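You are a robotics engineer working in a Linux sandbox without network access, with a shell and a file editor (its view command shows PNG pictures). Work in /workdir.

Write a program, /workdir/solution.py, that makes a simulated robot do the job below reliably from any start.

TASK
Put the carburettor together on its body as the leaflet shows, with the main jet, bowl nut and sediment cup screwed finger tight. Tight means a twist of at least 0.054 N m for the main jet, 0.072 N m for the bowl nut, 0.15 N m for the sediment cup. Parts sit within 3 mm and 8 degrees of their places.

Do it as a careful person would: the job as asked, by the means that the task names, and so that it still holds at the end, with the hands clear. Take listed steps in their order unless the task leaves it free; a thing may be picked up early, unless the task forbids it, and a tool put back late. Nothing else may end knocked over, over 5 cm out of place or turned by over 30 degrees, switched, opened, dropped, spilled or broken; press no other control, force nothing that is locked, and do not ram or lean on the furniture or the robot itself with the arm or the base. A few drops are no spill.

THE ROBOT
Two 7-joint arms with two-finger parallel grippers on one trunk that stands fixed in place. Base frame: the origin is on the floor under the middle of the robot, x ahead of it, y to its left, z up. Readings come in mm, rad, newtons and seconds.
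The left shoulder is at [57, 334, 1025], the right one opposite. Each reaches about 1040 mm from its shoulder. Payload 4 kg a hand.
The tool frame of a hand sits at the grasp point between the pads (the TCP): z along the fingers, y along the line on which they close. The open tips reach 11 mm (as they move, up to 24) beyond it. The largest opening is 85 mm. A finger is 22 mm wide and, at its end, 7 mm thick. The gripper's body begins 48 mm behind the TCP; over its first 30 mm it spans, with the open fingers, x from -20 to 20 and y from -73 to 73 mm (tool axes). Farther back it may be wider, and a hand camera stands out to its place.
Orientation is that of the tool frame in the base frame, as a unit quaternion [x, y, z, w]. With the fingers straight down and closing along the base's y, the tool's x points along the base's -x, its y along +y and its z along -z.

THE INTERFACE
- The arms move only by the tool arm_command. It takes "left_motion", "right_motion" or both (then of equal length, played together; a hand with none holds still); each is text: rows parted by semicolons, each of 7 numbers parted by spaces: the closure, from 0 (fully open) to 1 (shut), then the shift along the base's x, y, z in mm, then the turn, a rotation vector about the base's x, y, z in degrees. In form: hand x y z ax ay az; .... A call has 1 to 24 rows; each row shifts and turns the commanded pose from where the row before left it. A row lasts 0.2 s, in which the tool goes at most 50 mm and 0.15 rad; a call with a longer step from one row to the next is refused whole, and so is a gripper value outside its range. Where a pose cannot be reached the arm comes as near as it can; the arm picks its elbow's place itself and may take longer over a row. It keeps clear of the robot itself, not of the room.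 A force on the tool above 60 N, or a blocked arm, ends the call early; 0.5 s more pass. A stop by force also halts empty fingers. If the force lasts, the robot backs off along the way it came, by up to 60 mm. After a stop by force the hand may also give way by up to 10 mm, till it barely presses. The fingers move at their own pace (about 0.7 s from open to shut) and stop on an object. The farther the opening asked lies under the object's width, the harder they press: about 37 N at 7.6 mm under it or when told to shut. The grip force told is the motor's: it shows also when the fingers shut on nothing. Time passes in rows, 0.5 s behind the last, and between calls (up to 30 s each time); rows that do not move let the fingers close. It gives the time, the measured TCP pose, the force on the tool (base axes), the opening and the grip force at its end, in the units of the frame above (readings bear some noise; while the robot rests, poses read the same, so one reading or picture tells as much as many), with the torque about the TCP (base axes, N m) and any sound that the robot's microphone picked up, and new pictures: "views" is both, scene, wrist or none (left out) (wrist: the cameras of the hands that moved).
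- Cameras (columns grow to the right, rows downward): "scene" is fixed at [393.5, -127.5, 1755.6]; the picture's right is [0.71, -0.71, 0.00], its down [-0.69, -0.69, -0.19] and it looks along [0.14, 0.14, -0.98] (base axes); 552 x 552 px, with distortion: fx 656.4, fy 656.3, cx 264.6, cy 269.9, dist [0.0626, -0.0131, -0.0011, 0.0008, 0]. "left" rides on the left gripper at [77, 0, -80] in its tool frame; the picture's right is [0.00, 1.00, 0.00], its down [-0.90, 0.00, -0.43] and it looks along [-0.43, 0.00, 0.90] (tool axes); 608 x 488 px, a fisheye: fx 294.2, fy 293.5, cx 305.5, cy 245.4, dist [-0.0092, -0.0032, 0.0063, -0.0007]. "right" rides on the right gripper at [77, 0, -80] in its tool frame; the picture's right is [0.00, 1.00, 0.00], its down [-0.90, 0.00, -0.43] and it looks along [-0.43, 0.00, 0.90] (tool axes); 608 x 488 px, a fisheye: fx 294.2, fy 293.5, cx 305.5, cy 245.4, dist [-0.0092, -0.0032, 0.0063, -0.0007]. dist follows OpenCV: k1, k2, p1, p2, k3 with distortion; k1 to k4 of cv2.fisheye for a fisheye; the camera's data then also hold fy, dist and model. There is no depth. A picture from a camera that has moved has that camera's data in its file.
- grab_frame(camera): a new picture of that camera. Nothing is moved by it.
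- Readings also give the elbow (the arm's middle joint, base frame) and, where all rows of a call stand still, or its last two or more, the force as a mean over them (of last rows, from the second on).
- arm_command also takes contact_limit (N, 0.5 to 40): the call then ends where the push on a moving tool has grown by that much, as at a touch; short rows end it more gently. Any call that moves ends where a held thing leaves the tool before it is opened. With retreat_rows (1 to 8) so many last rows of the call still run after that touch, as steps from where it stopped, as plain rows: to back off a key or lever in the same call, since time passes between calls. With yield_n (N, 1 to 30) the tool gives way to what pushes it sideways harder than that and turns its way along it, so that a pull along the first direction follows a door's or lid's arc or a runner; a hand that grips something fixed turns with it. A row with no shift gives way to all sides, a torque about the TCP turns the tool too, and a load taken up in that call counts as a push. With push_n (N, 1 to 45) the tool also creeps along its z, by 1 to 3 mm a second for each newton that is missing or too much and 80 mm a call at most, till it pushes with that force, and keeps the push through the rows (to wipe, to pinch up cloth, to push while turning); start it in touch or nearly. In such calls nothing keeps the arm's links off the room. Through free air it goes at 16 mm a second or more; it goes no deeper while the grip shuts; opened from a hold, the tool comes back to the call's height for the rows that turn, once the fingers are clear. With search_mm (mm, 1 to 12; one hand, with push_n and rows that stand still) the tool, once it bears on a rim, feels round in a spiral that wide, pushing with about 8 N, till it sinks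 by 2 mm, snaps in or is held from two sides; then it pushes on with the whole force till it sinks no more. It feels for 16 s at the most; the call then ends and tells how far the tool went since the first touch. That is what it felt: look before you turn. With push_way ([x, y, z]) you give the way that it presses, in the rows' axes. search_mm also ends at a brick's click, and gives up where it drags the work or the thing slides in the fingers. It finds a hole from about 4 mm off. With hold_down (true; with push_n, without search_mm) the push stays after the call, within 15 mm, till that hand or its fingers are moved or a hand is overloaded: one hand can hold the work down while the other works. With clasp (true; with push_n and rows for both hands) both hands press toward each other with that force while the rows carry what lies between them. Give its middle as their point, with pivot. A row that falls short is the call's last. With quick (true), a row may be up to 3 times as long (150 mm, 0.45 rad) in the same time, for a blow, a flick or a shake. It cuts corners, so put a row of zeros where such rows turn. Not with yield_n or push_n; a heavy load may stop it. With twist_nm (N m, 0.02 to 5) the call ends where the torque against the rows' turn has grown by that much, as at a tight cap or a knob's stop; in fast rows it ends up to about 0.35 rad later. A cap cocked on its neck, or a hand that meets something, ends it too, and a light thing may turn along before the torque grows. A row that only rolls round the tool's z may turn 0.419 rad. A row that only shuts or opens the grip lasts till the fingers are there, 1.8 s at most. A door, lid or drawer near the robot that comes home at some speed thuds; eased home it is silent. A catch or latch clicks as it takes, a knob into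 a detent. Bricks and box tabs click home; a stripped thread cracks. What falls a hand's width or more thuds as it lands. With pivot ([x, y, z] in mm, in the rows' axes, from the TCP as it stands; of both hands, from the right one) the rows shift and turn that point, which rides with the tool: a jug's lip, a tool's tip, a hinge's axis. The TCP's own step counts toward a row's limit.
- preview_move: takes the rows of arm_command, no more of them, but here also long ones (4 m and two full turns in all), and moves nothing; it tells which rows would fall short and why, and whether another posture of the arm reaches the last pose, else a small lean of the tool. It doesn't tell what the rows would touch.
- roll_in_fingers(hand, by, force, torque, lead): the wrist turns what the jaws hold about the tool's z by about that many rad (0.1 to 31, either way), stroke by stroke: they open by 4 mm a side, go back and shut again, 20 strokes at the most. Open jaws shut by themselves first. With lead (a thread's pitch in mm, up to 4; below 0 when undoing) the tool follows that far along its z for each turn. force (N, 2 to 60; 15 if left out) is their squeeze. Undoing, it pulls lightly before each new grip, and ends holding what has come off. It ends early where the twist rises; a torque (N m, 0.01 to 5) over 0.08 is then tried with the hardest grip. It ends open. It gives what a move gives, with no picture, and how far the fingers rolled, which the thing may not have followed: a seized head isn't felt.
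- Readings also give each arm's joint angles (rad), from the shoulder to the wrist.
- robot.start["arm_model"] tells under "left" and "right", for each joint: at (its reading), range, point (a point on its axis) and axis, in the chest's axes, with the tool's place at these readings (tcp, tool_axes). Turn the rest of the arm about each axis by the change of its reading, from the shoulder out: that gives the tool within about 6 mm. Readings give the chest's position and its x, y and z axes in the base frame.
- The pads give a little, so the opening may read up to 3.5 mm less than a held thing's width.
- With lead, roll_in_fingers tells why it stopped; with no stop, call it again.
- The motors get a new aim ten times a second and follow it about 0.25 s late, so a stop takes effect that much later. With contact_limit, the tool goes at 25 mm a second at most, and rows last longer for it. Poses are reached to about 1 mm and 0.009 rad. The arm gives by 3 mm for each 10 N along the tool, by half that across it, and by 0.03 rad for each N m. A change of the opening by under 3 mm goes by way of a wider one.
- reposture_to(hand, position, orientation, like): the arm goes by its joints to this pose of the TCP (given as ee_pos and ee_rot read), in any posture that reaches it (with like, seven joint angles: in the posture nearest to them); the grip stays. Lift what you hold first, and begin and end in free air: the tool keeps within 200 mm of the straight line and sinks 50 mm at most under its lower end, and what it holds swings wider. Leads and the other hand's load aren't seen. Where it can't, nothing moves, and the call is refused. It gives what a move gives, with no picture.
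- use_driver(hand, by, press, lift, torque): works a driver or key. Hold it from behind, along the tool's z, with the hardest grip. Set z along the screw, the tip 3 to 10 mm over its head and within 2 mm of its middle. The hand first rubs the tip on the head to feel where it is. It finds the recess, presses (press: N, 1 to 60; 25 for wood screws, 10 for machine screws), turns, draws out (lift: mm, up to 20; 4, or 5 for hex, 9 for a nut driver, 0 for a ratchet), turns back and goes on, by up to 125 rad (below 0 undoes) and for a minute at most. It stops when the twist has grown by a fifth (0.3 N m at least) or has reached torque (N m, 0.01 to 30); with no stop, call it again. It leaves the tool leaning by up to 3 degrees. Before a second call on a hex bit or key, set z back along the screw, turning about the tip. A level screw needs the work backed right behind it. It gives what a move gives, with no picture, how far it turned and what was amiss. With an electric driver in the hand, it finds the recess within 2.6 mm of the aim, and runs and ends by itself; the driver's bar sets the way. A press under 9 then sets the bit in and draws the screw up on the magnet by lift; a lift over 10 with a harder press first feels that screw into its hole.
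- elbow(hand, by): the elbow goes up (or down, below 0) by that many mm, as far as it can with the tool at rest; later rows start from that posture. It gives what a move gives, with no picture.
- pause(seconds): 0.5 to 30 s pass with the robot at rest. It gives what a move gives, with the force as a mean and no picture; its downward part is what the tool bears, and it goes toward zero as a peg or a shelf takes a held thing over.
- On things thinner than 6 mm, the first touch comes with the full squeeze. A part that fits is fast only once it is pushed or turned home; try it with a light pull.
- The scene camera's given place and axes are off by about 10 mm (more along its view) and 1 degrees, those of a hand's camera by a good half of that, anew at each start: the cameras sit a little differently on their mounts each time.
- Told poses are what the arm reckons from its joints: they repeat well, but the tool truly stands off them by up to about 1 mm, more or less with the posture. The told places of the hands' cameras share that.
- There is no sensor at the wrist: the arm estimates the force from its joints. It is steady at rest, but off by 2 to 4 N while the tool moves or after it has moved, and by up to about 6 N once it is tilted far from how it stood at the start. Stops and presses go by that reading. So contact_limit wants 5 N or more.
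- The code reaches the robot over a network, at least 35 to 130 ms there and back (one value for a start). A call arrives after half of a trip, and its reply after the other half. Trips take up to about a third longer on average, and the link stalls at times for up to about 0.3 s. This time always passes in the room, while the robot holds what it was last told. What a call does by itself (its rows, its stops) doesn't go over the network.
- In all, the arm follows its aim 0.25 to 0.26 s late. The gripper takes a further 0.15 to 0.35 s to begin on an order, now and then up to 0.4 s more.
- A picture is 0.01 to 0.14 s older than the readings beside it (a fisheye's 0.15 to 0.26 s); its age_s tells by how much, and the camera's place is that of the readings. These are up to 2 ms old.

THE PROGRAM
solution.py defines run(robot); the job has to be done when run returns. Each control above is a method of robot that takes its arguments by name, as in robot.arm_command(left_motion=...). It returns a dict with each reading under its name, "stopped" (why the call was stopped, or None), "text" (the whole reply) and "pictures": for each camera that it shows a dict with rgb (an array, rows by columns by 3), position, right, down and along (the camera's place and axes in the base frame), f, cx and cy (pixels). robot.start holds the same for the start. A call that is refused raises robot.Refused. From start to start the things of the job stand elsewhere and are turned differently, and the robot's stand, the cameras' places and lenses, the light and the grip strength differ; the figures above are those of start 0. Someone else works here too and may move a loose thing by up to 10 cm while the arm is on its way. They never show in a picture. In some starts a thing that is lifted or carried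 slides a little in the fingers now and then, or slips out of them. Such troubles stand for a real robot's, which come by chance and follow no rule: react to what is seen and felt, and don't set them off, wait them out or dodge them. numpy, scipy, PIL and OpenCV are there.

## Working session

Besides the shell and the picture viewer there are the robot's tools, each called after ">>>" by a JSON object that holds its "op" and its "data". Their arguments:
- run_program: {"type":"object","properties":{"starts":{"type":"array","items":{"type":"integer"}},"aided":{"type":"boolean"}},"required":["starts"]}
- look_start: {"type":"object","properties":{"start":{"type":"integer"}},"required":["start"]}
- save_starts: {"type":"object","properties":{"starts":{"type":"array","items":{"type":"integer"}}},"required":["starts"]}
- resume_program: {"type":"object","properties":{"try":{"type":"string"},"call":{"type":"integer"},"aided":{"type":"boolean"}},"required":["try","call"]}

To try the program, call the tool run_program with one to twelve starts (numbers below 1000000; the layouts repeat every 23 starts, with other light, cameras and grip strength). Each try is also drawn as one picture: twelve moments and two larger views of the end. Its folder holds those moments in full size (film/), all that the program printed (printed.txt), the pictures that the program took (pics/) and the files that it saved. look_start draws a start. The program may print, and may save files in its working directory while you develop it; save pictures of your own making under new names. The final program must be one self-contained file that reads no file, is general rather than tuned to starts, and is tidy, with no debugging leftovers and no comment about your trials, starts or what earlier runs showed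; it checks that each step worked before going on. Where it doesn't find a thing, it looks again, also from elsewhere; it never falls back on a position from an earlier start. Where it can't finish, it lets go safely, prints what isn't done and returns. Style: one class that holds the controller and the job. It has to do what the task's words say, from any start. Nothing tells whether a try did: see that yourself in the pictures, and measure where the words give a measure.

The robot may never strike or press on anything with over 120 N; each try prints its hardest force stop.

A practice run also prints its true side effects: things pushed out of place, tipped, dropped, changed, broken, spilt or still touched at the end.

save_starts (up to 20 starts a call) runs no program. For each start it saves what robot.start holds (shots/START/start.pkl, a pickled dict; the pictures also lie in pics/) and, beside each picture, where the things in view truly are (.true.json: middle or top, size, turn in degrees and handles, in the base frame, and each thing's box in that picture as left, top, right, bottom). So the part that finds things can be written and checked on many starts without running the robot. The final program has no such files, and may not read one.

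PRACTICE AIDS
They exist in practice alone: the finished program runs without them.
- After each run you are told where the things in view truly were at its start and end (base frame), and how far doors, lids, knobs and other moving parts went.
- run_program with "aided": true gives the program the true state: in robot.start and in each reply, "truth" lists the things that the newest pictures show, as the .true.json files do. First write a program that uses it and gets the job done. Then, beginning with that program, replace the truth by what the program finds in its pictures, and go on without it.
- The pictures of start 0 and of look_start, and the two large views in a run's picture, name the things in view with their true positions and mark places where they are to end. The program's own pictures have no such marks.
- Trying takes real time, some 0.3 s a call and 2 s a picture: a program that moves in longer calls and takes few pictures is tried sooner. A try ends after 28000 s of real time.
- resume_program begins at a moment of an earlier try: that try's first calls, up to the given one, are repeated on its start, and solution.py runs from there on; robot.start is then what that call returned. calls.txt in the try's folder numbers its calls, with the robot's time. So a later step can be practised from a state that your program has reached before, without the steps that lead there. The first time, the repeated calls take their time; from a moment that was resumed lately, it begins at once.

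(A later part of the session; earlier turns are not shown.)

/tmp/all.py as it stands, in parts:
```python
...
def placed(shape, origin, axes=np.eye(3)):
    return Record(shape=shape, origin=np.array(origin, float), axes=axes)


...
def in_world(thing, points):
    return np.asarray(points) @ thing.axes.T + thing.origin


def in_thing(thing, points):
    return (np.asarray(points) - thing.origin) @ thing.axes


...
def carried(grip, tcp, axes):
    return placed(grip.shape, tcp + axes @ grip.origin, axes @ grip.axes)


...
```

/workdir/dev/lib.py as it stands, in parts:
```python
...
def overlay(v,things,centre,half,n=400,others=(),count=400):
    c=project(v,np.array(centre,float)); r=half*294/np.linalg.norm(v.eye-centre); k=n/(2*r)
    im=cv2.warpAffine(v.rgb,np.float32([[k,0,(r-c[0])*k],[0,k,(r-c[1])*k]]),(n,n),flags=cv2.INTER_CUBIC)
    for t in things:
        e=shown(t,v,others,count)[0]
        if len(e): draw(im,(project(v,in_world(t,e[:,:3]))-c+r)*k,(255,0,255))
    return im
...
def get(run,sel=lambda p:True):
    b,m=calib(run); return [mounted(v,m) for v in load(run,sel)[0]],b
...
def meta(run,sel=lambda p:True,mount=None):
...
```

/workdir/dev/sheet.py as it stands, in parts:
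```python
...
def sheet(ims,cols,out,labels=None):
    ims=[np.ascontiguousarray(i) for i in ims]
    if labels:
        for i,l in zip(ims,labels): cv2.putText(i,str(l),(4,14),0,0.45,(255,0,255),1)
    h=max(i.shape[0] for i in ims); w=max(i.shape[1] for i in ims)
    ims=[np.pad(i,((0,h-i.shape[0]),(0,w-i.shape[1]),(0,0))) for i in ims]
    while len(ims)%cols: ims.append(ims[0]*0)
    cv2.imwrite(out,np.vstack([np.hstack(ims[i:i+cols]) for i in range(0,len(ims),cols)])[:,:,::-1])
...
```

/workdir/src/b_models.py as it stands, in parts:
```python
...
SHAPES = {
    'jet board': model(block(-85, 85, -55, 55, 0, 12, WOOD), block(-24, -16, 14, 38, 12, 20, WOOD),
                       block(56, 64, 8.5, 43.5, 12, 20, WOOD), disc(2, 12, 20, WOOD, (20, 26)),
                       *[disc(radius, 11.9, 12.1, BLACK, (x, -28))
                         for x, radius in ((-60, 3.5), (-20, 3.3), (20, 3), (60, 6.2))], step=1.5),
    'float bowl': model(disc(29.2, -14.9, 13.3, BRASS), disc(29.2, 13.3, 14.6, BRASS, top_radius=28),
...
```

```bash
cd /workdir; cat dev/sum.sh; dev/sum.sh runs/064_* 2>&1 | cut -c1-260
```

```text
#!/bin/bash
# short digest of runs
for r in "$@"; do echo "== $r $(head -1 $r/log.txt) $(tail -1 $r/log.txt)"; awk '/= survey/,0' $r/log.txt | awk '
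/^CHECKPOINT/ {sub(/CHECKPOINT /,""); sub(/ cpu.*/,""); printf "\n%s:", $0; next}
/^= survey/ {sub(/.*table/,"table"); printf "%s", $0; next}
/^= fit/ {f=$3; next}
/^= choose_grasp/ {match($0,/cost [a-z0-9]+ direct [A-Za-z]+/); s=substr($0,RSTART+5,RLENGTH-5); sub(/ direct True/,"",s); sub(/ direct False/,"R",s); printf " [%s c%s]", f, s; next}
/^= see_grip/ {match($0,/merit -?[0-9.]+/); printf " g%s", substr($0,RSTART+6,RLENGTH-6); next}
/^= bears/ {printf " short%s", $NF; next}
/^SEAT/ {match($0,/-?[0-9.]+ stuck -?[0-9.]+/); s=substr($0,RSTART,RLENGTH); sub(/ stuck /,"/",s); printf " S%s", s; next}
/^= roll/ {printf " roll:%s", $NF; next}
/^= tube_shows/ {printf " S%s", $NF; next}
/^= tighten/ {printf " T:%s", $NF; next}
/^= touch/ {printf " h%s", $NF; next}
/^> look_over/ {printf " o"; next}
/^   #.*(heard|stopped in row.*(60|blocked|left the))/ {match($0,/(heard|stopped).*/); printf " <%s %s>", $1, substr($0,RSTART,60); next}
/^(   #|>|END|= )/ {next}
{printf " !!%s!!", $0}'; echo; done
== runs/064_start100 BEGIN 12:04:04 END cpu 228 real 2714
table 740.06 missing []
emulsion tube 57: [0.36 c0] g0.20 g0.16 g0.16 STrue
main jet 90: [0.31 c57R] g0.23 [0.30 c1] g0.28 g0.22 g0.19 short0.4 roll:True T:True h0.00
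float needle 164: [0.28 c0] g0.31 g0.35 g0.09 S0.30/0.19
float 203: [0.54 c2] g0.57 g0.49 g0.49 S0.55/0.55
hinge pin 239: [0.23 c2] g0.48 g0.33 g0.39 S0.25/0.27
bowl seal 277: [0.67 c16] g0.61 g0.59 g0.59 S0.55/0.53
float bowl 343: [0.47 c0] g0.42 g0.33 g0.31 short1.0 S0.41/0.40
fibre washer 380: [0.56 c1] g0.43 g0.37 g0.32 S0.52/0.51
bowl nut 419: o [0.38 c2] g0.33 g0.45 g0.34 short0.1 roll:True T:True h-0.30
fuel strainer 490: [0.35 c12] g0.31 g0.30 g0.29 S0.36/0.37
cup seal 526: [0.61 c0] g0.55 g0.54 g0.46 S0.47/0.42
sediment cup 569: [0.41 c0] g0.27 g0.24 g0.19 short0.5 roll:False T:True h0.00 !!The carburettor is together.!!
== runs/064_start102 BEGIN 12:04:40 END cpu 209 real 2641
table 740.16 missing []
emulsion tube 55: [0.38 c0] g0.24 g0.19 g0.20 STrue
main jet 95: [0.30 c0] g0.27 g0.20 g0.21 roll:True T:True h0.20
float needle 150: [0.31 c62R] g0.31 [0.34 c1] g0.31 g0.31 g0.11 S0.21/0.17
float 214: [0.48 c0] g0.52 g0.49 g0.49 S0.52/0.52
hinge pin 252: [0.27 c1] g0.46 g0.44 g0.47 S0.25/0.23
bowl seal 289: [0.66 c16] g0.56 g0.54 g0.53 S0.55/0.55
float bowl 350: [0.44 c70R] g0.21 [0.44 c0] g0.37 g0.32 g0.29 S0.44/0.44
fibre washer 409: [0.56 c1] g0.45 g0.36 g0.34 S0.52/0.52
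bowl nut 447: [0.52 c63R] g0.42 [0.41 c1] g0.49 g0.41 g0.34 short-0.2 roll:True T:True h-0.30
fuel strainer 531: [0.34 c15] g0.31 g0.29 g0.29 S0.36/0.37
cup seal 568: [0.61 c0] g0.57 g0.48 g0.45 S0.47/0.46
sediment cup 614: [0.43 c46R] g0.28 [0.38 c0] g0.30 g0.21 g0.20 roll:True T:True h0.10 !!The carburettor is together.!!
== runs/064_start104 BEGIN 12:04:05 END cpu 264 real 2845
table 741.56 missing []
emulsion tube 56: [0.38 c0] g0.19 g0.19 g0.20 STrue
main jet 88: [0.34 c1] g0.23 g0.20 g0.21 short0.8 roll:True T:True h0.00
float needle 134: [0.32 c0] g0.35 <#154 heard: thud | stopped in row 13 (right hand): the held thing> !!float needle: it slipped out of the fingers!! S0.12/0.05 S0.08/0.06 o [0.31 c135R] g0.14 [0.31 c62R] [0.27 c62R] g0.20 [0.33 c0] g0.36 g0.33 g0.17 S0.22/0.2
float 263: o [0.52 c5] g0.28 !!float: it has slid in the fingers!! [0.53 c3] g0.60 g0.53 g0.53 S0.53/0.51
hinge pin 335: [0.26 c4] g0.46 g0.33 g0.35 S0.20/0.26
bowl seal 370: [0.69 c16] g0.58 g0.58 g0.56 S0.58/0.56
float bowl 429: [0.49 c60R] g0.52 [0.46 c0] g0.40 g0.35 g0.35 S0.45/0.45
fibre washer 494: [0.57 c0] g0.49 g0.41 g0.38 S0.52/0.52
bowl nut 531: [0.42 c0] g0.30 g0.40 g0.35 short-0.7 roll:True T:True h-0.30
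fuel strainer 595: [0.40 c8] g0.35 g0.28 g0.32 S0.37/0.38
cup seal 632: [0.64 c0] g0.61 g0.52 g0.48 S0.44/0.44
sediment cup 672: [0.38 c0] g0.30 g0.15 g0.16 roll:True T:True h-0.10 !!The carburettor is together.!!
== runs/064_start106 BEGIN 12:04:46 END cpu 202 real 2511
table 739.46 missing []
emulsion tube 55: [0.36 c0] g0.29 g0.18 g0.18 STrue
main jet 90: [0.33 c0] g0.26 g0.15 g0.17 roll:True T:True h0.10
float needle 137: [0.36 c0] g0.31 g0.28 g0.20 S0.26/0.25
float 187: [0.52 c8] g0.58 g0.52 g0.56 S0.52/0.52
hinge pin 223: [0.25 c0] g0.37 g0.40 g0.31 short2.1 S0.28/0.22
bowl seal 259: [0.69 c23] g0.58 g0.49 g0.48 S0.55/0.56
float bowl 329: [0.45 c0] g0.33 g0.31 g0.32 short0.5 S0.45/0.45
fibre washer 365: [0.56 c1] g0.46 g0.41 g0.37 S0.54/0.53
bowl nut 407: [0.44 c1] g0.48 g0.45 g0.36 short0.1 roll:True T:True h-0.30
fuel strainer 467: [0.40 c1] !!fuel strainer: it has been moved!! o [0.40 c0] g0.30 g0.26 g0.27 S0.37/0.37
cup seal 538: [0.62 c0] g0.57 g0.55 g0.49 S0.47/0.43
sediment cup 579: [0.52 c55R] g0.28 [0.40 c0] g0.32 g0.24 g0.18 roll:True T:True h0.35 !!The carburettor is together.!!
== runs/064_start109 BEGIN 12:04:03 END cpu 263 real 2577
table 740.36 missing []
emulsion tube 55: [0.34 c0] g0.20 g0.17 g0.22 STrue
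main jet 91: [0.33 c0] g0.23 g0.19 g0.17 short0.5 roll:True T:True h0.20
float needle 142: [0.32 c0] g0.32 g0.25 g0.18 S0.29/0.25
float 192: [0.50 c72R] g0.43 [0.50 c2] g0.45 g0.46 g0.46 S0.52/0.51
hinge pin 250: [0.23 c0] g0.37 g0.42 g0.42 S0.24/0.24
bowl seal 287: [0.64 c18] g0.61 g0.38 g0.41 S0.54/0.53
float bowl 346: [0.46 c5] g0.39 g0.32 g0.32 S0.42/0.41
fibre washer 385: [0.54 c0] g0.46 g0.41 g0.35 S0.53/0.53
bowl nut 421: [0.39 c0] g0.47 g0.44 g0.34 short0.2 roll:True T:True h-0.20
fuel strainer 482: [0.31 c123R] [0.31 c42R] g0.24 [0.36 c0] g0.29 g0.31 g0.26 S0.35/0.36
cup seal 548: [0.61 c0] g0.58 g0.51 g0.45 S0.45/0.43
sediment cup 597: [0.47 c80R] g0.47 [0.41 c0] g0.28 g0.23 g0.21 roll:True T:True h0.20 !!The carburettor is together.!!
== runs/064_start110 BEGIN 12:03:25 END cpu 193 real 2628
table 740.26 missing []
emulsion tube 57: [0.36 c0] g0.21 g0.17 g0.20 STrue
main jet 89: [0.28 c0] g0.25 g0.21 g0.23 roll:True T:True h0.40
float needle 138: [0.34 c0] g0.39 g0.27 g0.12 S0.31/0.31
float 176: [0.51 c3] g0.50 g0.51 g0.51 S0.50/0.49
hinge pin 214: [0.22 c0] g0.48 g0.42 g0.40 short0.0 S0.20/0.19
bowl seal 251: [0.63 c16] g0.53 g0.45 g0.47 S0.57/0.55
float bowl 339: [0.44 c0] g0.35 !!float bowl: it has slid in the fingers!! [0.45 c0] g0.37 g0.34 g0.34 short0.8 S0.43/0.44
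fibre washer 404: [0.56 c1] g0.46 g0.40 g0.34 S0.54/0.54
bowl nut 440: [0.42 c0] g0.49 g0.42 g0.34 roll:True T:True h0.20
fuel strainer 501: [0.40 c0] g0.32 g0.31 g0.33 short-0.0 S0.37/0.37
cup seal 543: [0.59 c0] g0.58 g0.52 g0.48 S0.48/0.48
sediment cup 592: [0.35 c0] g0.23 g0.21 g0.19 short0.1 roll:True T:True h0.30 !!The carburettor is together.!!
== runs/064_start111 BEGIN 12:03:26 END cpu 228 real 2637
table 740.26 missing []
emulsion tube 56: [0.38 c0] g0.22 g0.19 g0.18 STrue
main jet 89: [0.29 c1] g0.25 g0.22 g0.21 roll:True T:True h0.00
float needle 138: [0.33 c2] g0.31 g0.32 g0.10 S0.01/-0.08 S-0.02/-0.06 !!float needle: it is not in its seat!! S0.00/0.05 S-0.02/0.04 o [0.26 c63R] g0.25 [0.40 c0] g0.35 g0.28 g0.15 S0.24/0.25
float 262: [0.57 c0] g0.58 g0.51 g0.52 S0.51/0.51
hinge pin 301: [0.22 c0] g0.51 g0.38 g0.43 S0.22/0.24
bowl seal 337: [0.63 c17] g0.53 g0.46 g0.47 S0.58/0.57
float bowl 404: [0.39 c0] g0.28 g0.30 g0.30 short0.8 S0.44/0.44
fibre washer 440: [0.55 c1] g0.47 g0.40 g0.35 S0.57/0.58
bowl nut 476: [0.47 c2] g0.31 g0.42 g0.35 short0.5 roll:True T:True h-0.60
fuel strainer 540: [0.38 c0] g0.32 g0.27 g0.27 S0.38/0.40
cup seal 576: [0.60 c0] g0.57 g0.54 g0.47 S0.46/0.46
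sediment cup 619: [0.41 c0] g0.23 g0.22 g0.21 roll:True T:True h-0.20 !!The carburettor is together.!!
== runs/064_start113 BEGIN 12:03:25 END cpu 216 real 2593
table 739.86 missing []
emulsion tube 57: [0.37 c46R] g0.17 [0.38 c0] g0.28 g0.16 g0.17 STrue
main jet 113: [0.31 c0] g0.18 g0.18 g0.19 short0.2 roll:True T:True h0.60
float needle 159: [0.32 c303R] [0.32 c59R] [0.32 c61R] g0.21 [0.38 c0] g0.35 g0.33 g0.09 S0.27/0.28
float 250: [0.45 c0] g0.50 g0.49 g0.51 S0.53/0.54
hinge pin 285: [0.24 c0] g0.44 g0.37 g0.37 S0.23/0.24
bowl seal 321: [0.63 c17] g0.55 g0.41 g0.41 S0.54/0.53
float bowl 396: [0.42 c0] g0.35 g0.30 g0.30 short0.5 S0.41/0.41
fibre washer 431: [0.54 c1] g0.49 g0.43 g0.39 S0.57/0.57
bowl nut 467: [0.39 c0] g0.31 g0.40 g0.34 roll:True T:True h-0.10
fuel strainer 530: [0.42 c6] g0.34 g0.30 g0.30 short-0.2 S0.37/0.40
cup seal 568: [0.60 c0] g0.58 g0.53 g0.48 S0.45/0.44
sediment cup 610: [0.35 c0] g0.26 g0.21 g0.21 short0.4 roll:True T:True h0.30 !!The carburettor is together.!!
== runs/064_start114 BEGIN 12:03:25 END cpu 201 real 2458
table 740.06 missing []
emulsion tube 55: [0.37 c0] g0.20 g0.17 g0.16 STrue
main jet 95: [0.30 c0] g0.24 g0.20 g0.20 roll:True T:True h0.40
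float needle 140: [0.31 c0] g0.34 g0.29 g0.10 S0.28/0.20
float 177: [0.57 c13] g0.56 g0.56 g0.59 S0.51/0.50
hinge pin 213: [0.25 c0] g0.44 g0.42 g0.43 S0.25/0.25
bowl seal 253: [0.65 c17] g0.58 g0.45 g0.44 S0.56/0.56
float bowl 314: [0.46 c55R] g0.47 [0.42 c0] g0.37 g0.31 g0.31 S0.43/0.43
fibre washer 373: [0.59 c0] g0.43 g0.40 g0.38 S0.54/0.54
bowl nut 409: [0.46 c52R] g0.30 <#431 stopped in row 9 (right hand): the held thing left the tool;> !!bowl nut: it slipped out of the fingers!! o [0.38 c1] g0.44 g0.42 g0.32 roll:True T:True h-0.30
fuel strainer 503: [0.37 c0] g0.33 g0.32 g0.31 S0.33/0.37
cup seal 540: [0.63 c0] g0.57 g0.50 g0.49 S0.46/0.40
sediment cup 596: [0.34 c2] g0.29 g0.15 g0.15 g0.14 short2.6 g0.11 roll:True T:True h0.20 !!The carburettor is together.!!
== runs/064_start93 BEGIN 12:04:45 END cpu 207 real 2585
table 739.66 missing []
emulsion tube 56: [0.38 c0] g0.26 g0.12 g0.16 STrue
main jet 96: [0.30 c1] g0.29 g0.21 g0.19 roll:True T:True h0.30
float needle 140: [0.36 c0] g0.36 g0.24 g0.14 S0.17/0.18
float 182: [0.56 c80R] g0.38 [0.56 c3] g0.50 g0.47 g0.48 S0.50/0.50
hinge pin 242: [0.21 c0] g0.33 g0.37 g0.41 S0.23/0.22
bowl seal 277: [0.65 c16] g0.56 g0.54 g0.53 S0.55/0.55
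float bowl 340: [0.41 c70R] g0.48 [0.42 c0] g0.36 g0.34 g0.36 S0.42/0.41
fibre washer 400: [0.52 c1] g0.44 g0.31 g0.30 S0.51/0.51
bowl nut 440: [0.43 c1] g0.44 g0.37 g0.30 roll:True T:True h-0.25
fuel strainer 509: [0.38 c5] g0.30 g0.27 g0.30 S0.36/0.37
cup seal 545: [0.58 c0] g0.53 g0.46 g0.39 S0.43/0.39
sediment cup 586: [0.52 c55R] g0.32 [0.39 c4] g0.31 g0.21 g0.21 roll:True T:True h0.09 !!The carburettor is together.!!
== runs/064_start97 BEGIN 12:04:45 END cpu 214 real 2692
table 739.96 missing []
emulsion tube 56: [0.37 c0] g0.24 g0.16 g0.16 STrue
main jet 91: [0.31 c59R] g0.23 [0.31 c1] g0.24 g0.20 g0.21 roll:True T:True h0.10
float needle 160: [0.37 c0] g0.35 g0.42 g0.18 S0.24/0.15
float 199: [0.54 c2] g0.55 g0.52 g0.50 short-0.2 S0.53/0.54
hinge pin 236: [0.22 c0] g0.40 g0.39 g0.45 S0.23/0.21
bowl seal 273: [0.66 c17] g0.63 g0.56 g0.50 S0.57/0.55
float bowl 354: [0.49 c55R] g0.46 [0.46 c0] g0.34 g0.32 g0.33 short0.8 S0.46/0.45
fibre washer 427: [0.55 c0] g0.50 g0.35 g0.32 S0.54/0.54
bowl nut 462: o [0.44 c47R] g0.25 [0.38 c1] g0.50 g0.40 g0.32 roll:True T:True h-0.30
fuel strainer 556: [0.36 c0] g0.27 g0.27 g0.29 S0.37/0.39
cup seal 593: [0.62 c0] g0.59 g0.52 g0.48 S0.45/0.42
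sediment cup 636: [0.54 c65R] g0.36 [0.39 c0] g0.26 g0.18 g0.16 roll:True T:True h0.20 !!The carburettor is together.!!
== runs/064_start99 BEGIN 12:04:01 END cpu 196 real 2414
table 739.96 missing []
emulsion tube 57: [0.36 c0] g0.23 g0.22 g0.25 STrue
main jet 96: [0.31 c12] g0.12 g0.20 g0.19 short0.5 roll:True T:True h0.30
float needle 155: [0.29 c0] g0.33 g0.27 g0.15 S0.23/0.20
float 200: [0.41 c67R] g0.38 [0.48 c3] g0.56 g0.50 g0.51 S0.54/0.55
hinge pin 266: [0.19 c15] g0.57 g0.32 g0.35 short0.6 S0.25/0.25
bowl seal 303: [0.61 c17] g0.58 g0.50 g0.52 S0.54/0.55
float bowl 362: o [0.44 c0] g0.37 g0.31 g0.31 short0.7 S0.43/0.43
fibre washer 413: [0.53 c0] g0.48 g0.35 g0.33 S0.49/0.50
bowl nut 449: [0.39 c11] g0.36 g0.40 g0.32 short-0.1 roll:True T:True h-0.20
fuel strainer 510: [0.37 c0] g0.25 g0.29 g0.29 short0.1 S0.35/0.36
cup seal 545: [0.60 c0] g0.56 g0.51 g0.42 S0.44/0.43
sediment cup 589: [0.38 c0] g0.29 g0.21 g0.18 short0.4 roll:True T:True h0.00 !!The carburettor is together.!!
```

```bash
cd /workdir/dev; cat > t2.py <<'E'
from lib import *
ims=[];lab=[]
for r in sorted(glob.glob('/workdir/runs/064_*'),key=lambda r:int(r.split('start')[1])):
    r=os.path.basename(r)
    for part,at in ('float needle',[0,-15.5,70]),('hinge pin',[0,-17,78]):
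        v=meta(r,lambda p:p['part']==part and 'seated' in p['stack'])[-1]
        ims.append(overlay(v,[],in_world(v.things['body'],at),22,250)); lab.append(r[9:]+' '+part[-6:])
sheet(ims,6,'/workdir/v/a.png',lab)
E
python3 t2.py; cd ..; awk '/CHECKPOINT float needle/{f=1} /it is not in its seat/{f=0} f' runs/064_start111/log.txt | cut -c1-200 | tail -32
```

```text
> pick float needle
   #147 359 arm_c 7  [570.4  -7.7 804. ] [47.4  0.2] F [-0.2  2.9  1.7] Tz 0.09 g 60.1 0.1 
   #148 361 arm_c 1  [570.4  -7.9 804.1] [47.4  0.2] F [-0.7  2.2  0.9] Tz 0.03 g 16.8 0.1 
   #149 362 arm_c 1  [571.   -7.3 792.7] [47.4  0. ] F [-0.8  1.4  0.8] Tz 0.0 g 16.8 0.0 
   #150 363 pause 1  [570.9  -7.6 792.5] [47.4  0. ] F [-1.4  1.8  1. ] Tz -0.01 g 16.8 0.0 
   #152 365 arm_c 7 cl [570.7  -7.4 778.8] [47.4  0. ] F [0.3 1.3 1.3] Tz 0.15 g 16.8 0.2 
   #153 366 arm_c 1  [570.6  -7.7 779. ] [47.4 -0.1] F [1.1 0.9 0.3] Tz 0.07 g 5.6 38.8 
   #154 367 pause 1  [570.7  -7.7 779.1] [47.4 -0. ] F [ 1.3  1.  -0.1] Tz 0.07 g 5.6 37.7 
   #155 368 arm_c 4  [571.5  -7.4 785.3] [47.4 -0. ] F [ 1.3 -0.1 -0.4] Tz -0.09 g 5.6 38.6 
   #156 370 arm_c 3  [571.1  -7.4 804.6] [47.4 -0. ] F [-0.8  0.1  0. ] Tz -0.18 g 5.6 38.5 
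   #157 371 pause 1  [571.1  -7.3 803.8] [47.4 -0.1] F [-1.1  0.2 -0.6] Tz -0.17 g 5.6 38.7 
= see_grip [ 3.76  0.05 28.83] [ 0.1 -0. ] merit 0.31 float needle at [573.52  -4.51 774.96] tilt 0
> insert float needle
   #159 375 arm_c 13  [ 485.3 -155.4  868.4] [-0.1  0.1] F [-1.8  1.2  0.5] Tz 0.18 g 5.6 38.0 
   #160 376 pause 1  [ 485.4 -155.3  868.9] [-0.1  0.1] F [-0.9  1.2 -0.2] Tz 0.13 g 5.6 38.4 
= see_grip [ 3.71  0.07 28.83] [ 0.1 -0. ] merit 0.32 float needle at [ 489.17 -155.43  840.08] tilt 0
   #162 379 arm_c 7 cl [ 486. -155.  856.] [-0.1  0.1] F [-0.6  2.3  0.9] Tz 0.1 g 5.6 38.5 
   #163 380 pause 1  [ 486.2 -154.9  856.1] [-0.1  0.1] F [-1.1  2.3  0.7] Tz 0.08 g 5.6 38.5 
= see_grip [ 3.71  0.06 28.83] [ 0.1 -0. ] merit 0.10 float needle at [ 489.96 -155.03  827.28] tilt 0
   #165 382 arm_c 4 cl [ 485.5 -155.   848.3] [-0.1  0.1] F [-0.5  2.9  2.7] Tz 0.14 g 5.6 38.6 
   #166 383 arm_c 1  [ 485.7 -154.9  848.6] [-0.1  0.1] F [-0.3  3.   2.4] Tz 0.11 g 5.6 37.9 
   #167 384 arm_c 1  [ 485.5 -154.8  848.3] [0.  0.3] F [0.8 1.8 1.8] Tz 0.03 g 9.9 0.0 
   #168 386 arm_c 6  [ 485.2 -155.2  883.7] [0.  0.5] F [-1.   2.2 -0.7] Tz -0.02 g 9.9 0.0 
> seated float needle
   #169 388 arm_c 6  [ 478.9 -150.2  873.4] [-22.7   9.6] F [-1.   0.2  0.9] Tz 0.01 g 9.9 0.0 
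   #170 389 pause 1  [ 478.8 -150.   873.1] [-22.6   9.7] F [-0.1  0.2  0.5] Tz 0.04 g 9.9 0.0 
   #172 393 arm_c 15  [ 480.6 -177.   870.2] [67. 20.] F [0.1 0.  0.6] Tz 0.14 g 9.9 0.0 
   #173 394 pause 1  [ 480.3 -177.2  869.9] [66.8 20.1] F [ 0.5  0.2 -0.3] Tz 0.12 g 9.9 0.1 
SEAT float needle 0.01 stuck -0.08 (array([ 0.42, -0.2 ,  7.99]), 6) | true False
   #175 397 arm_c 10  [ 477.3 -158.8  873. ] [22.  10.1] F [-1.5  1.7  0.3] Tz -0.07 g 9.9 0.0 
   #176 398 pause 1  [ 477.6 -159.   873.5] [22.1 10.4] F [-1.4  0.4 -0.4] Tz -0.05 g 9.9 0.1 
SEAT float needle -0.02 stuck -0.06 (array([-0.21,  0.06,  8.48]), 3) | true False
```

View /workdir/v/a.png

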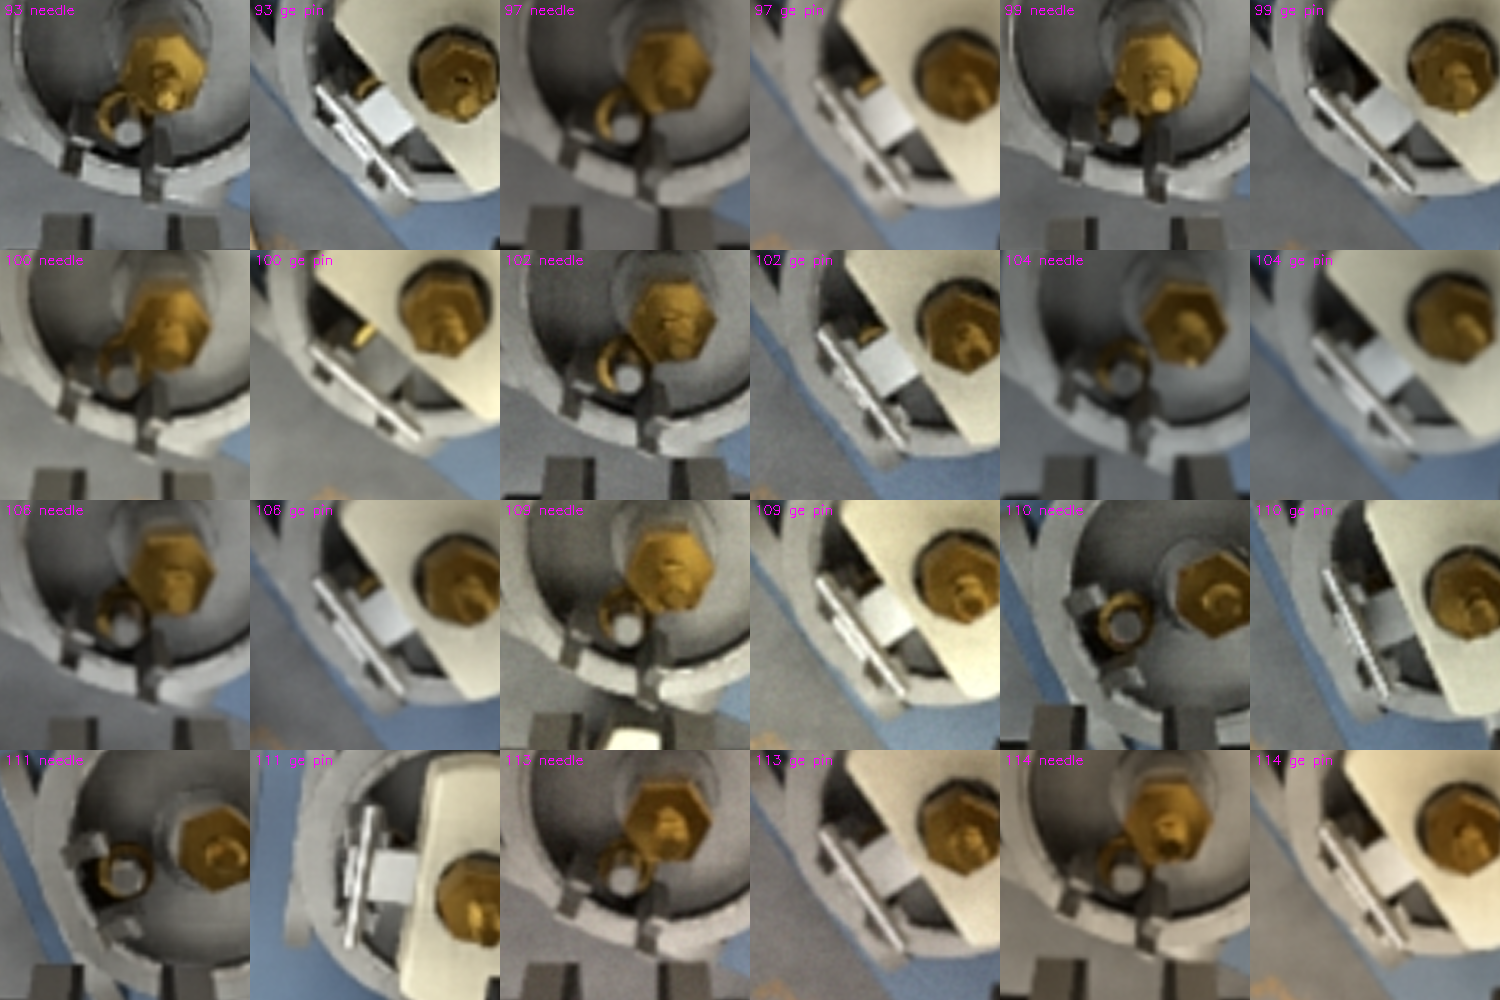

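```bash
cd /workdir/dev; cat > t2.py <<'E'
from lib import *
ims=[];lab=[]
V=meta('064_start111',lambda p:p['part']=='float needle')
for v in V:
    if v.p.get('held'):
        n=carried(placed(SHAPES['float needle'],*v.p['grip']),v.p['P'],v.p['R'])
        ims.append(overlay(v,[n],n.origin,20,375,count=50)); lab.append(str(v.n))
        print(v.n,v.p['grip'][0],in_thing(v.things['body'],n.origin))
for v in V:
    if 'seated' in v.p['stack'] and len(ims)<11:
        ims.append(overlay(v,[],in_world(v.things['body'],[0,-15,70]),50,375)); lab.append(str(v.n))
sheet(ims,4,'/workdir/v/a.png',lab)
E
python3 t2.py; cd ..; awk '/CHECKPOINT float needle/{f=1} /CHECKPOINT float 2/{f=0} f' runs/064_start111/log.txt | grep -v "^   #" | cut -c1-200; grep -n "heard" runs/064_start111/log.txt | cut -c1-200; grep "= survey" runs/064_start111/log.txt
```

```text
158 [ 3.76  0.05 28.83] [-150.57   68.51   34.71]
161 [ 3.71  0.07 28.83] [  0.42 -15.73  99.82]
164 [ 3.71  0.06 28.83] [  0.01 -14.93  87.02]
217 [ 0.83 -0.01 24.89] [ 14.05 -94.97  27.58]
242 [ 3.5   0.08 28.81] [275.94  30.25  34.82]
245 [ 3.38  0.18 28.81] [  0.73 -15.   100.65]
248 [ 3.22  0.18 28.81] [ -0.07 -15.86  86.25]
CHECKPOINT float needle 138 cpu 134 real 1095
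> locate float needle
= fit 0.33 float needle at [573.49  -4.71 750.27] tilt 0
= choose_grasp float needle cost 2 direct True (array([ 4.  ,  0.  , 28.64]), array([50.,  0.]))
> pick float needle
= see_grip [ 3.76  0.05 28.83] [ 0.1 -0. ] merit 0.31 float needle at [573.52  -4.51 774.96] tilt 0
> insert float needle
= see_grip [ 3.71  0.07 28.83] [ 0.1 -0. ] merit 0.32 float needle at [ 489.17 -155.43  840.08] tilt 0
= see_grip [ 3.71  0.06 28.83] [ 0.1 -0. ] merit 0.10 float needle at [ 489.96 -155.03  827.28] tilt 0
> seated float needle
SEAT float needle 0.01 stuck -0.08 (array([ 0.42, -0.2 ,  7.99]), 6) | true False
SEAT float needle -0.02 stuck -0.06 (array([-0.21,  0.06,  8.48]), 3) | true False
float needle: it is not in its seat
> recover
> seated float needle
SEAT float needle 0.00 stuck 0.05 (array([-0.28,  0.21,  9.75]), 1) | true False
SEAT float needle -0.02 stuck 0.04 (array([-0.23,  0.07,  8.86]), 2) | true False
> locate float needle
= fit 0.08 float needle at [ 489.74 -154.77  827.46] tilt 41
> look_over
= fit 0.18 float needle at [ 511.41 -169.15  802.99] tilt 90
= fit 0.21 float needle at [ 510.72 -194.03  802.99] tilt 90
= fit 0.03 float needle at [ 489.78 -226.58  756.3 ] tilt 0
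= fit 0.28 float needle at [ 409.16 -168.27  742.96] tilt 90
= fit 0.19 float needle at [ 569.31 -307.52  742.94] tilt 90
= fit 0.28 float needle at [ 409.2  -168.32  742.96] tilt 90
= fit 0.18 float needle at [ 435.18 -190.25  742.94] tilt 90
= fit 0.17 float needle at [ 567.51 -260.52  750.25] tilt 0
= fit 0.18 float needle at [ 308.84 -438.72  742.95] tilt 90
= fit 0.17 float needle at [ 398.16 -235.05  742.95] tilt 90
= fit -0.87 float needle at [ 300.83 -135.33  750.25] tilt 0
= fit 0.26 float needle at [ 409.2  -168.14  742.96] tilt 90
= choose_grasp float needle cost 63 direct False (array([ 0.91,  0.  , 25.68]), array([-0., 70.]))
> pick float needle
= see_grip [ 0.83 -0.01 24.89] [53.8 -0.1] merit 0.25 float needle at [ 409.92 -169.    767.84] tilt 90
> set_down
> locate float needle
= fit 0.40 float needle at [ 535.29 -431.94  750.27] tilt 0
= choose_grasp float needle cost 0 direct True (array([ 4.  , -0.  , 28.64]), array([-10.,   0.]))
> pick float needle
= see_grip [ 3.5   0.08 28.81] [-0. -0.] merit 0.35 float needle at [ 534.93 -430.99  775.08] tilt 0
> insert float needle
= see_grip [ 3.38  0.18 28.81] [-0. -0.] merit 0.28 float needle at [ 489.9  -155.75  840.91] tilt 0
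= see_grip [ 3.22  0.18 28.81] [-1.2 -0. ] merit 0.15 float needle at [ 489.04 -154.95  826.51] tilt 1
> seated float needle
SEAT float needle 0.24 stuck 0.25 (array([ 0.21, -0.27,  2.12]), 1) | true False
= survey [ 504.9  -155.03  740.26] [   0.07  -31.94 -104.96   -0.03   -0.3    -0.61] table 740.26 missing []
```

View /workdir/v/a.png

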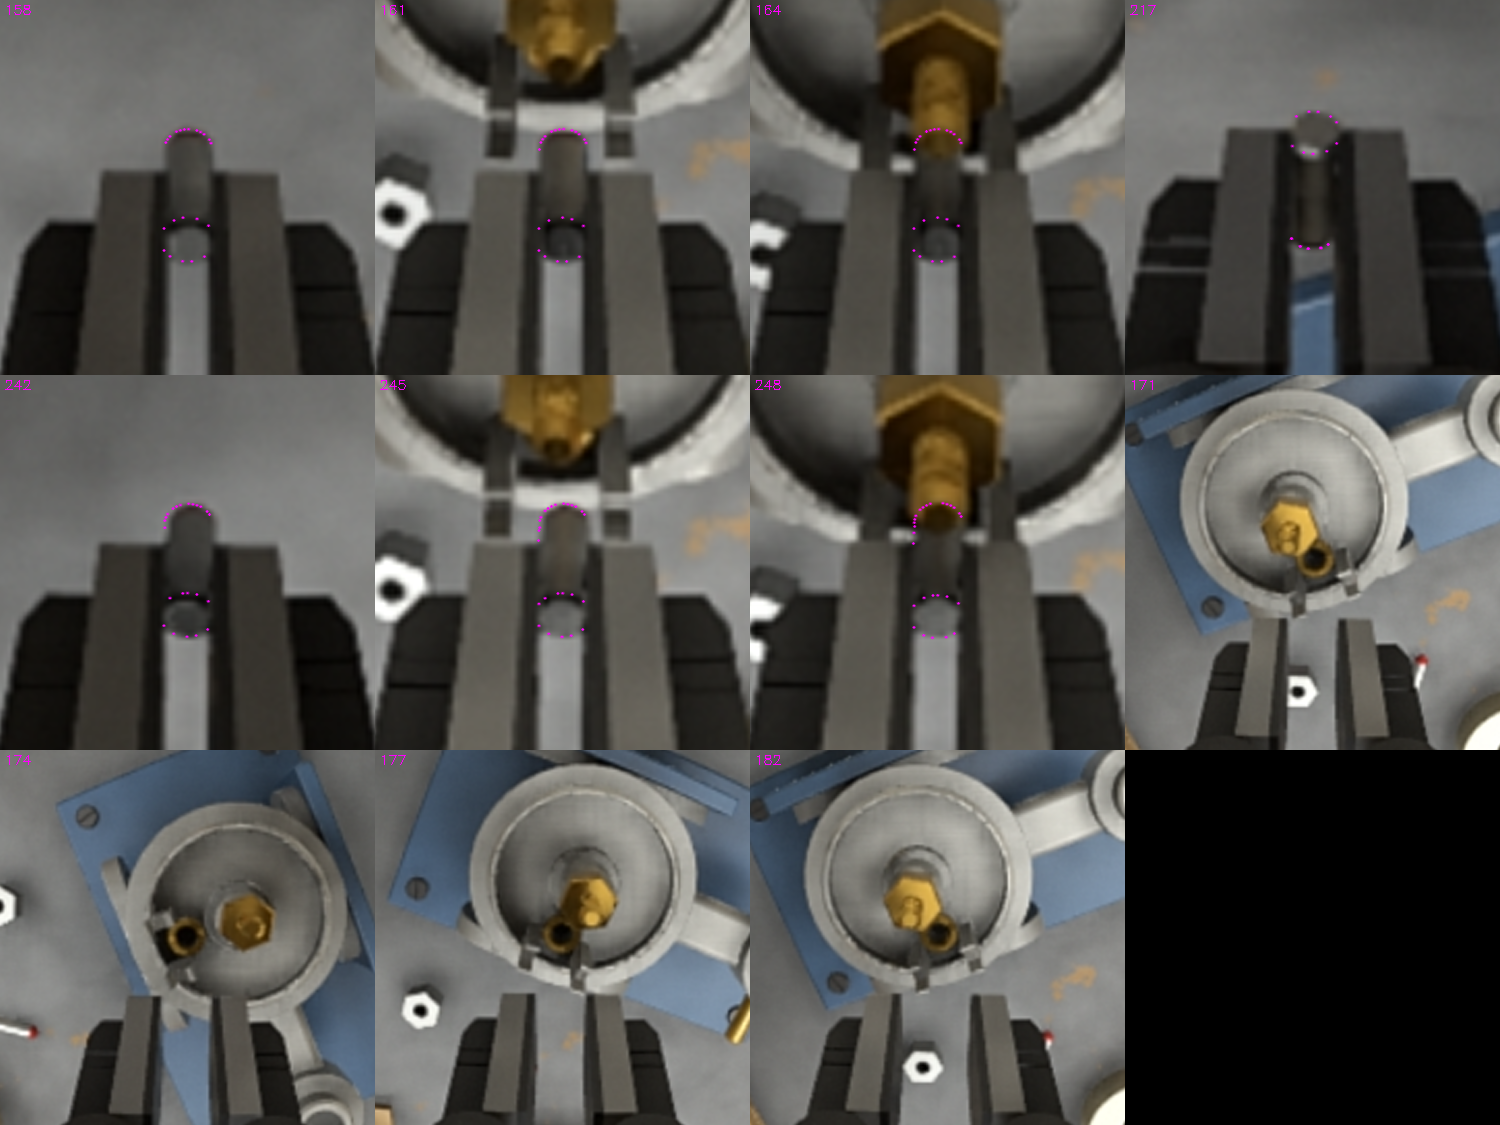

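```bash
cd /workdir; ls dev; for i in 1 2 3 4 5; do echo "--- x$i"; cat dev/x$i.py | cut -c1-220; done; for r in runs/04[789]_* runs/05* runs/06[012]_*; do echo "$r: $(grep -E '^(X|EXP|RES|SEAT float needle)' $r/log.txt | cut -c1-110 | head -3 | tr '\n' '|')"; done; grep -h "heard" runs/064_*/log.txt | sed 's/.*heard/heard/' | cut -c1-30 | sort | uniq -c
```

```text
C15.pkl
C16.pkl
C18.pkl
C9.pkl
__pycache__
ba.py
base.py
bodies.json
bodies.py
chaos.py
dims.py
dims2.py
drops.txt
e.py
e.txt
e1.py
e2.py
e3.py
explore.py
harness.py
kin.py
lg.sh
lib.py
mc.py
meas.py
plan.py
proto.py
queue.txt
results.txt
sheet.py
show.py
slid.py
sub.py
sum.sh
t1.py
t2.py
t3.py
t4.py
t5.py
x1.py
x2.py
x3.py
x4.py
x5.py
x_twist.py
xs.sh
--- x1

MAXM=99
def pinch(s,name):
    s.move(s.tcp-3*Z,pace=2); s.open_to(PARTS[name].squeeze)
Dev.pinch=pinch
def trial(s,name,lean,pre,side=0,sq=None):
    sp=PARTS[name]; s.failures=[]; s.locate(name); th=s.things[name]; pts=s.obstacles(name)[::3]; az=bearing(th.origin-s.shoulder); best=[]
    for h in range(-120,121,15):
        R=hand_axes(az+h,lean); P=np.r_[th.origin[:2],s.table]-R@[-11*np.sign(lean),0,fingertip(sp.width)]
        if s.reachable(P,R) and s.reachable(P+25*Z,R): best.append((min(15,s.room(P,R,sp.width+12,pts))-abs(h)/100,(P,R)))
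    room,(P,R)=best_of(best)
    s.reach(P+25*Z,R); s.open_to(sp.width+8); s.move(P+6*Z,R); s.steer(P+4*Z,R,fingertip(16)*Z,.4); s.feel_to(P-5*Z,R); z0=s.tcp[2]-P[2]
    if pre: s.move(s.tcp-pre*Z,pace=2)
    s.open_to(sp.squeeze if sq is None else sq); s.note(s.robot.pause(seconds=.5)); g=s.gap; z1=s.tcp[2]-P[2]; f=s.state['right_finger_force']
    s.move(s.tcp+(6+pre)*Z,pace=2); s.move(s.tcp+15*Z,pace=7); s.picture(); T=s.T[name]
    print('RESULT',name,'lean',lean,'pre',pre,'sq',sq,'room %.0f touch %.1f closed %.1f'%(room,z0,z1),'gap',g,f,'->',s.gap,s.state['right_finger_force'],'true z',T['centre'][2],'tilt',T['tilt'])
    s.feel_to(P-3*Z); s.open_to(sp.width+11); s.move(s.tcp+30*Z)
def xrun(s):
    s.park_left_hand(); s.persist('survey',s.survey)
    for name in ['fibre washer','cup seal']:
        s.part=name
        s.persist(name,s.fetch,name); s.set_down()
        for a in ([(15,0),(30,0),(30,3),(45,0),(45,3),(60,0),(60,3),(45,0,0,13)] if name=='fibre washer' else [(0,0),(0,3),(30,0),(45,3),(60,0)]):
            try: trial(s,name,*a)
            except (Mishap,ValueError) as m:
                print('RESULT',name,a,m); s.recover()
Dev.run=xrun
--- x2

MAXM=99
def tell(s,tag,name='bowl seal'):
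    s.picture(); T=s.T.get(name); print('RESULT',tag,'gap',s.gap,T and (in_thing(s.things['body'],np.array(T['centre'],float)).round(1),T['tilt'],T.get('size')))
def xrun(s):
    s.note(s.robot.start); s.closure=1-s.gap/85; body=s.things['body']; s.things.pop('bowl seal',0)
    def at(height, gap): return in_world(body, (height + fingertip(gap)) * Z)
    tell(s,'released')
    for way in 0, 90:
        axes = hand_axes(bearing(body.axes[:, 1]) + way, 0)
        s.open_to(74); s.reach(at(110, 74), axes); tell(s,'above')
        s.move(at(72, 74), axes, pace=10); s.feel_to(at(60.7, 60), axes); tell(s,'down')
        s.open_to(59.5); tell(s,'shut')
        s.open_to(64); s.move(at(72, 64), axes, pace=6); tell(s,'up')
        s.open_to(55.5); s.steer(at(69, 55.5), axes, fingertip(55.5) * Z, .4)
        print('RESULT tamp %.1f'%(s.feel_to(at(59, 55.5), axes)+59)); tell(s,'tamped')
        s.move(at(110, 55.5), axes, pace=10); tell(s,'lifted')
Dev.run=xrun
--- x3

MAXM=99
def tell(s,tag,name='bowl seal'):
    s.picture(); T=s.T.get(name); print('RESULT',tag,'n',s.robot.n,'t',s.state['time_s'],'gap',s.gap,s.state['right_finger_force'],T and (in_thing(s.things['body'],np.array(T['centre'],float)).round(1),T['tilt']))
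    return T['centre'][2]>820
_m=merit
def merit(*a,**k):
    r=_m(*a,**k); print('RESULT merit',r); return r
def xrun(s):
    s.note(s.robot.start); s.closure=1-3/85; body=s.things['body']; s.things['bowl seal']=placed(SHAPES['bowl seal'],in_world(body,[0,0,87]))
    s.open_to(8.7); s.shed('bowl seal'); tell(s,'shed')
    s.move(s.tcp+35*Z,pace=7); s.bed_down(); print('RESULT',s.seated('bowl seal'))
Dev.run=xrun
--- x4

MAXM=99
def xrun(s):
    Q=open('/workdir/dev/queue.txt').read().strip().split('\n'); open('/workdir/dev/queue.txt','w').write('\n'.join(Q[1:])+'\n')
    dx,dy,dz,play,pre=map(float,Q[0].split())
    s.note(s.robot.start); s.closure=1.; body=s.things['body']; s.things.pop('float needle')
    foot=np.array([4.1,0,38.42]); P0=s.tcp+s.axes@foot
    if dx or dy or dz: s.steer(s.tcp+body.axes@[dx,dy,dz],s.axes,foot,.15)
    P=in_thing(body,s.tcp+s.axes@foot)
    if pre: s.open_to(pre)
    g=(s.gap,s.state["right_finger_force"]); s.open_to(5.6+play); g+=(s.gap,s.state["right_finger_force"]); s.picture(); g+=(s.T.get("float needle",{}).get("centre"),); s.open_to(10); s.move(s.tcp+35*Z,pace=7); s.look(in
    T=s.T.get('float needle')
    open('/workdir/dev/results.txt','a').write('%s %s foot %s -> %s\n'%(Q[0],g,(P-[0,-15.5,0]).round(2),T and ((in_thing(body,np.array(T['centre'],float))-[0,-15.5,64]).round(1),T['tilt'])))
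Dev.run=xrun
--- x5

MAXM=99
def xrun(s):
    s.note(s.robot.start); s.closure=1.; body=s.things['body']; s.things.pop('float needle'); P0=s.tcp; rng=np.random.default_rng(0); G=[]; J=[]
    for i in range(20):
        s.move(P0+rng.uniform(-2,2,3)*[1,1,0]+rng.uniform(2,8)*Z); s.picture(); T=s.T['float needle']
        G.append((np.array(T['centre'])-s.tcp)@s.axes); print('RESULT',G[-1],T['tilt'],s.T.get('main jet'))
    print('RESULT mean',np.mean(G,0),np.std(G,0),T)
Dev.run=xrun
runs/047_start69: 
runs/048_start69: 
runs/049_start69: 
runs/050_start69: 
runs/051_start69: 
runs/052_start69: 
runs/053_start69: 
runs/054_start69: 
runs/055_start69: 
runs/056_start69: 
runs/057_start69: 
runs/058_start69: 
runs/059_start69: 
runs/060_start69: 
runs/061_start69: 
runs/062_start69: RESULT [ 3.45  0.13 28.  ] 1 {'name': 'main jet', 'centre': [679.0, 35.0, 829.0], 'size': [12.0, 14.0, 28.0], |RESULT [ 2.96  0.48 28.2 ] 1 {'name': 'main jet', 'centre': [679.0, 35.0, 829.0], 'size': [12.0, 14.0, 28.0], |RESULT [ 3.66 -0.22 27.59] 1 {'name': 'main jet', 'centre': [679.0, 35.0, 829.0], 'size': [12.0, 14.0, 28.0], |
      1 heard: thud | stopped in row 1
```

```bash
cd /workdir; cat dev/results.txt | cut -c1-200; cat dev/drops.txt | head -40; cat dev/xs.sh; cat dev/x_twist.py | head -30
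```

```text
0.5 0 0 0.1 0 (5.6, 34.5, 5.3, 0.0, [665.0, 32.0, 806.0]) foot [ 0.55  0.06 69.54] -> (array([-7.4,  3.5,  2.2]), 115)
-0.5 0 0 0.1 0 (5.6, 34.9, 5.3, 0.0, [670.0, 25.0, 810.0]) foot [-0.45 -0.03 69.48] -> (array([1.1, 2.1, 6.2]), 21)
0 -1.2 0 0.1 0 (5.6, 34.8, 5.3, 0.1, [663.0, 21.0, 808.0]) foot [ 0.05 -1.24 69.71] -> (array([-1. , -5.7,  4.2]), 80)
1 0 0 0.1 0 (5.6, 34.9, 5.3, 0.1, [667.0, 24.0, 804.0]) foot [ 1.05 -0.03 69.74] -> (array([-0.3, -0.7,  0.2]), 6)
0 1.2 0 0.1 0 (5.6, 34.9, 5.3, 0.0, [668.0, 24.0, 804.0]) foot [ 0.12  1.27 69.32] -> (array([ 0.4, -0. ,  0.2]), 0)
[0.6 0. ]
exact 29 miss [0.06 0.03 0.57] [0.8  0.92 0.23]
293 at [485.7, -404.7, 848.3] psi -0.2 lean 1.2 F [0.8, -0.5, 0.2] T [0.13, 0.18, -0.07] gap 0.0 0.2 
298 up [486.4, -404.8, 884.3] psi 59.9 lean 0.3 F [0.5, 0.4, -1.2] T [-0.15, 0.03, -0.02] gap 14.0 0.1 
   TRUE float needle [351.0, -424.0, 743.0] -57.0 90 [740.0, 746.0]
[-0.6  0. ]
exact 29 miss [-0.13 -0.17  0.29] [-0.11 -0.11  0.34]
293 at [485.0, -405.5, 848.2] psi -0.3 lean 0.6 F [-0.1, -0.4, 0.0] T [0.17, -0.02, -0.11] gap 0.0 0.1 
298 up [485.4, -405.2, 884.1] psi 59.9 lean 0.1 F [-0.4, 1.0, -1.8] T [-0.15, -0.07, -0.09] gap 14.0 0.0 
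   TRUE float needle [351.0, -424.0, 743.0] -57.0 90 [740.0, 746.0]
[ 0.  -0.8]
exact 17 miss [-0.09 -0.01 -0.25] [0.11 0.69 0.23]
283 at [485.0, -406.0, 847.5] psi -0.2 lean 0.7 F [0.6, -0.1, -1.3] T [0.03, 0.04, -0.09] gap 0.0 0.1 
289 up [485.9, -406.5, 884.2] psi 59.9 lean 0.2 F [-1.0, -1.0, -2.3] T [0.11, -0.19, -0.17] gap 14.0 0.1 
   TRUE float needle [351.0, -424.0, 743.0] -57.0 90 [740.0, 746.0]
#!/bin/bash
cd /workdir; r=$(ls runs | tail -1); grep "RESULT\|stopped\|Error" runs/$r/log.txt | cut -c1-150; cd dev; python3 - <<P
from lib import *
V=meta('$r'); V=V[-${1:-4}:]
b=V[-1].things['body']
ims=[overlay(v,[],in_world(b,[0,0,75]),50,330) for v in V]
sheet(ims,min(len(V),4),'/workdir/v/a.png',[v.n for v in V])
P
def tighten(s,name):
    spec=PARTS[name]
    def stroke(n,k,step=3): 
        a=s.axes; r=s.send([np.r_[0,0,0,step*s.axes[:,2]]]*n,twist_nm=k*spec.twist); print('TW',name,'gap',s.gap,'k',k,'stopped',bool(r),'deg %.1f'%np.linalg.norm(turn_between(a,s.axes)),s.T[name]['yaw'])
        return a
    s.open_to(spec.width+PLAY)
    for k in 1,1,1.3,1.3:
        s.move(s.tcp,stroke(10,k))
    for k in 1.3,1.6,2,2.5,1.3:
        s.open_to(0); a=stroke(10,k); s.open_to(spec.width+PLAY); s.move(s.tcp,a)
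    return Assembly.tighten(s,name)
Dev.tighten=tighten
```

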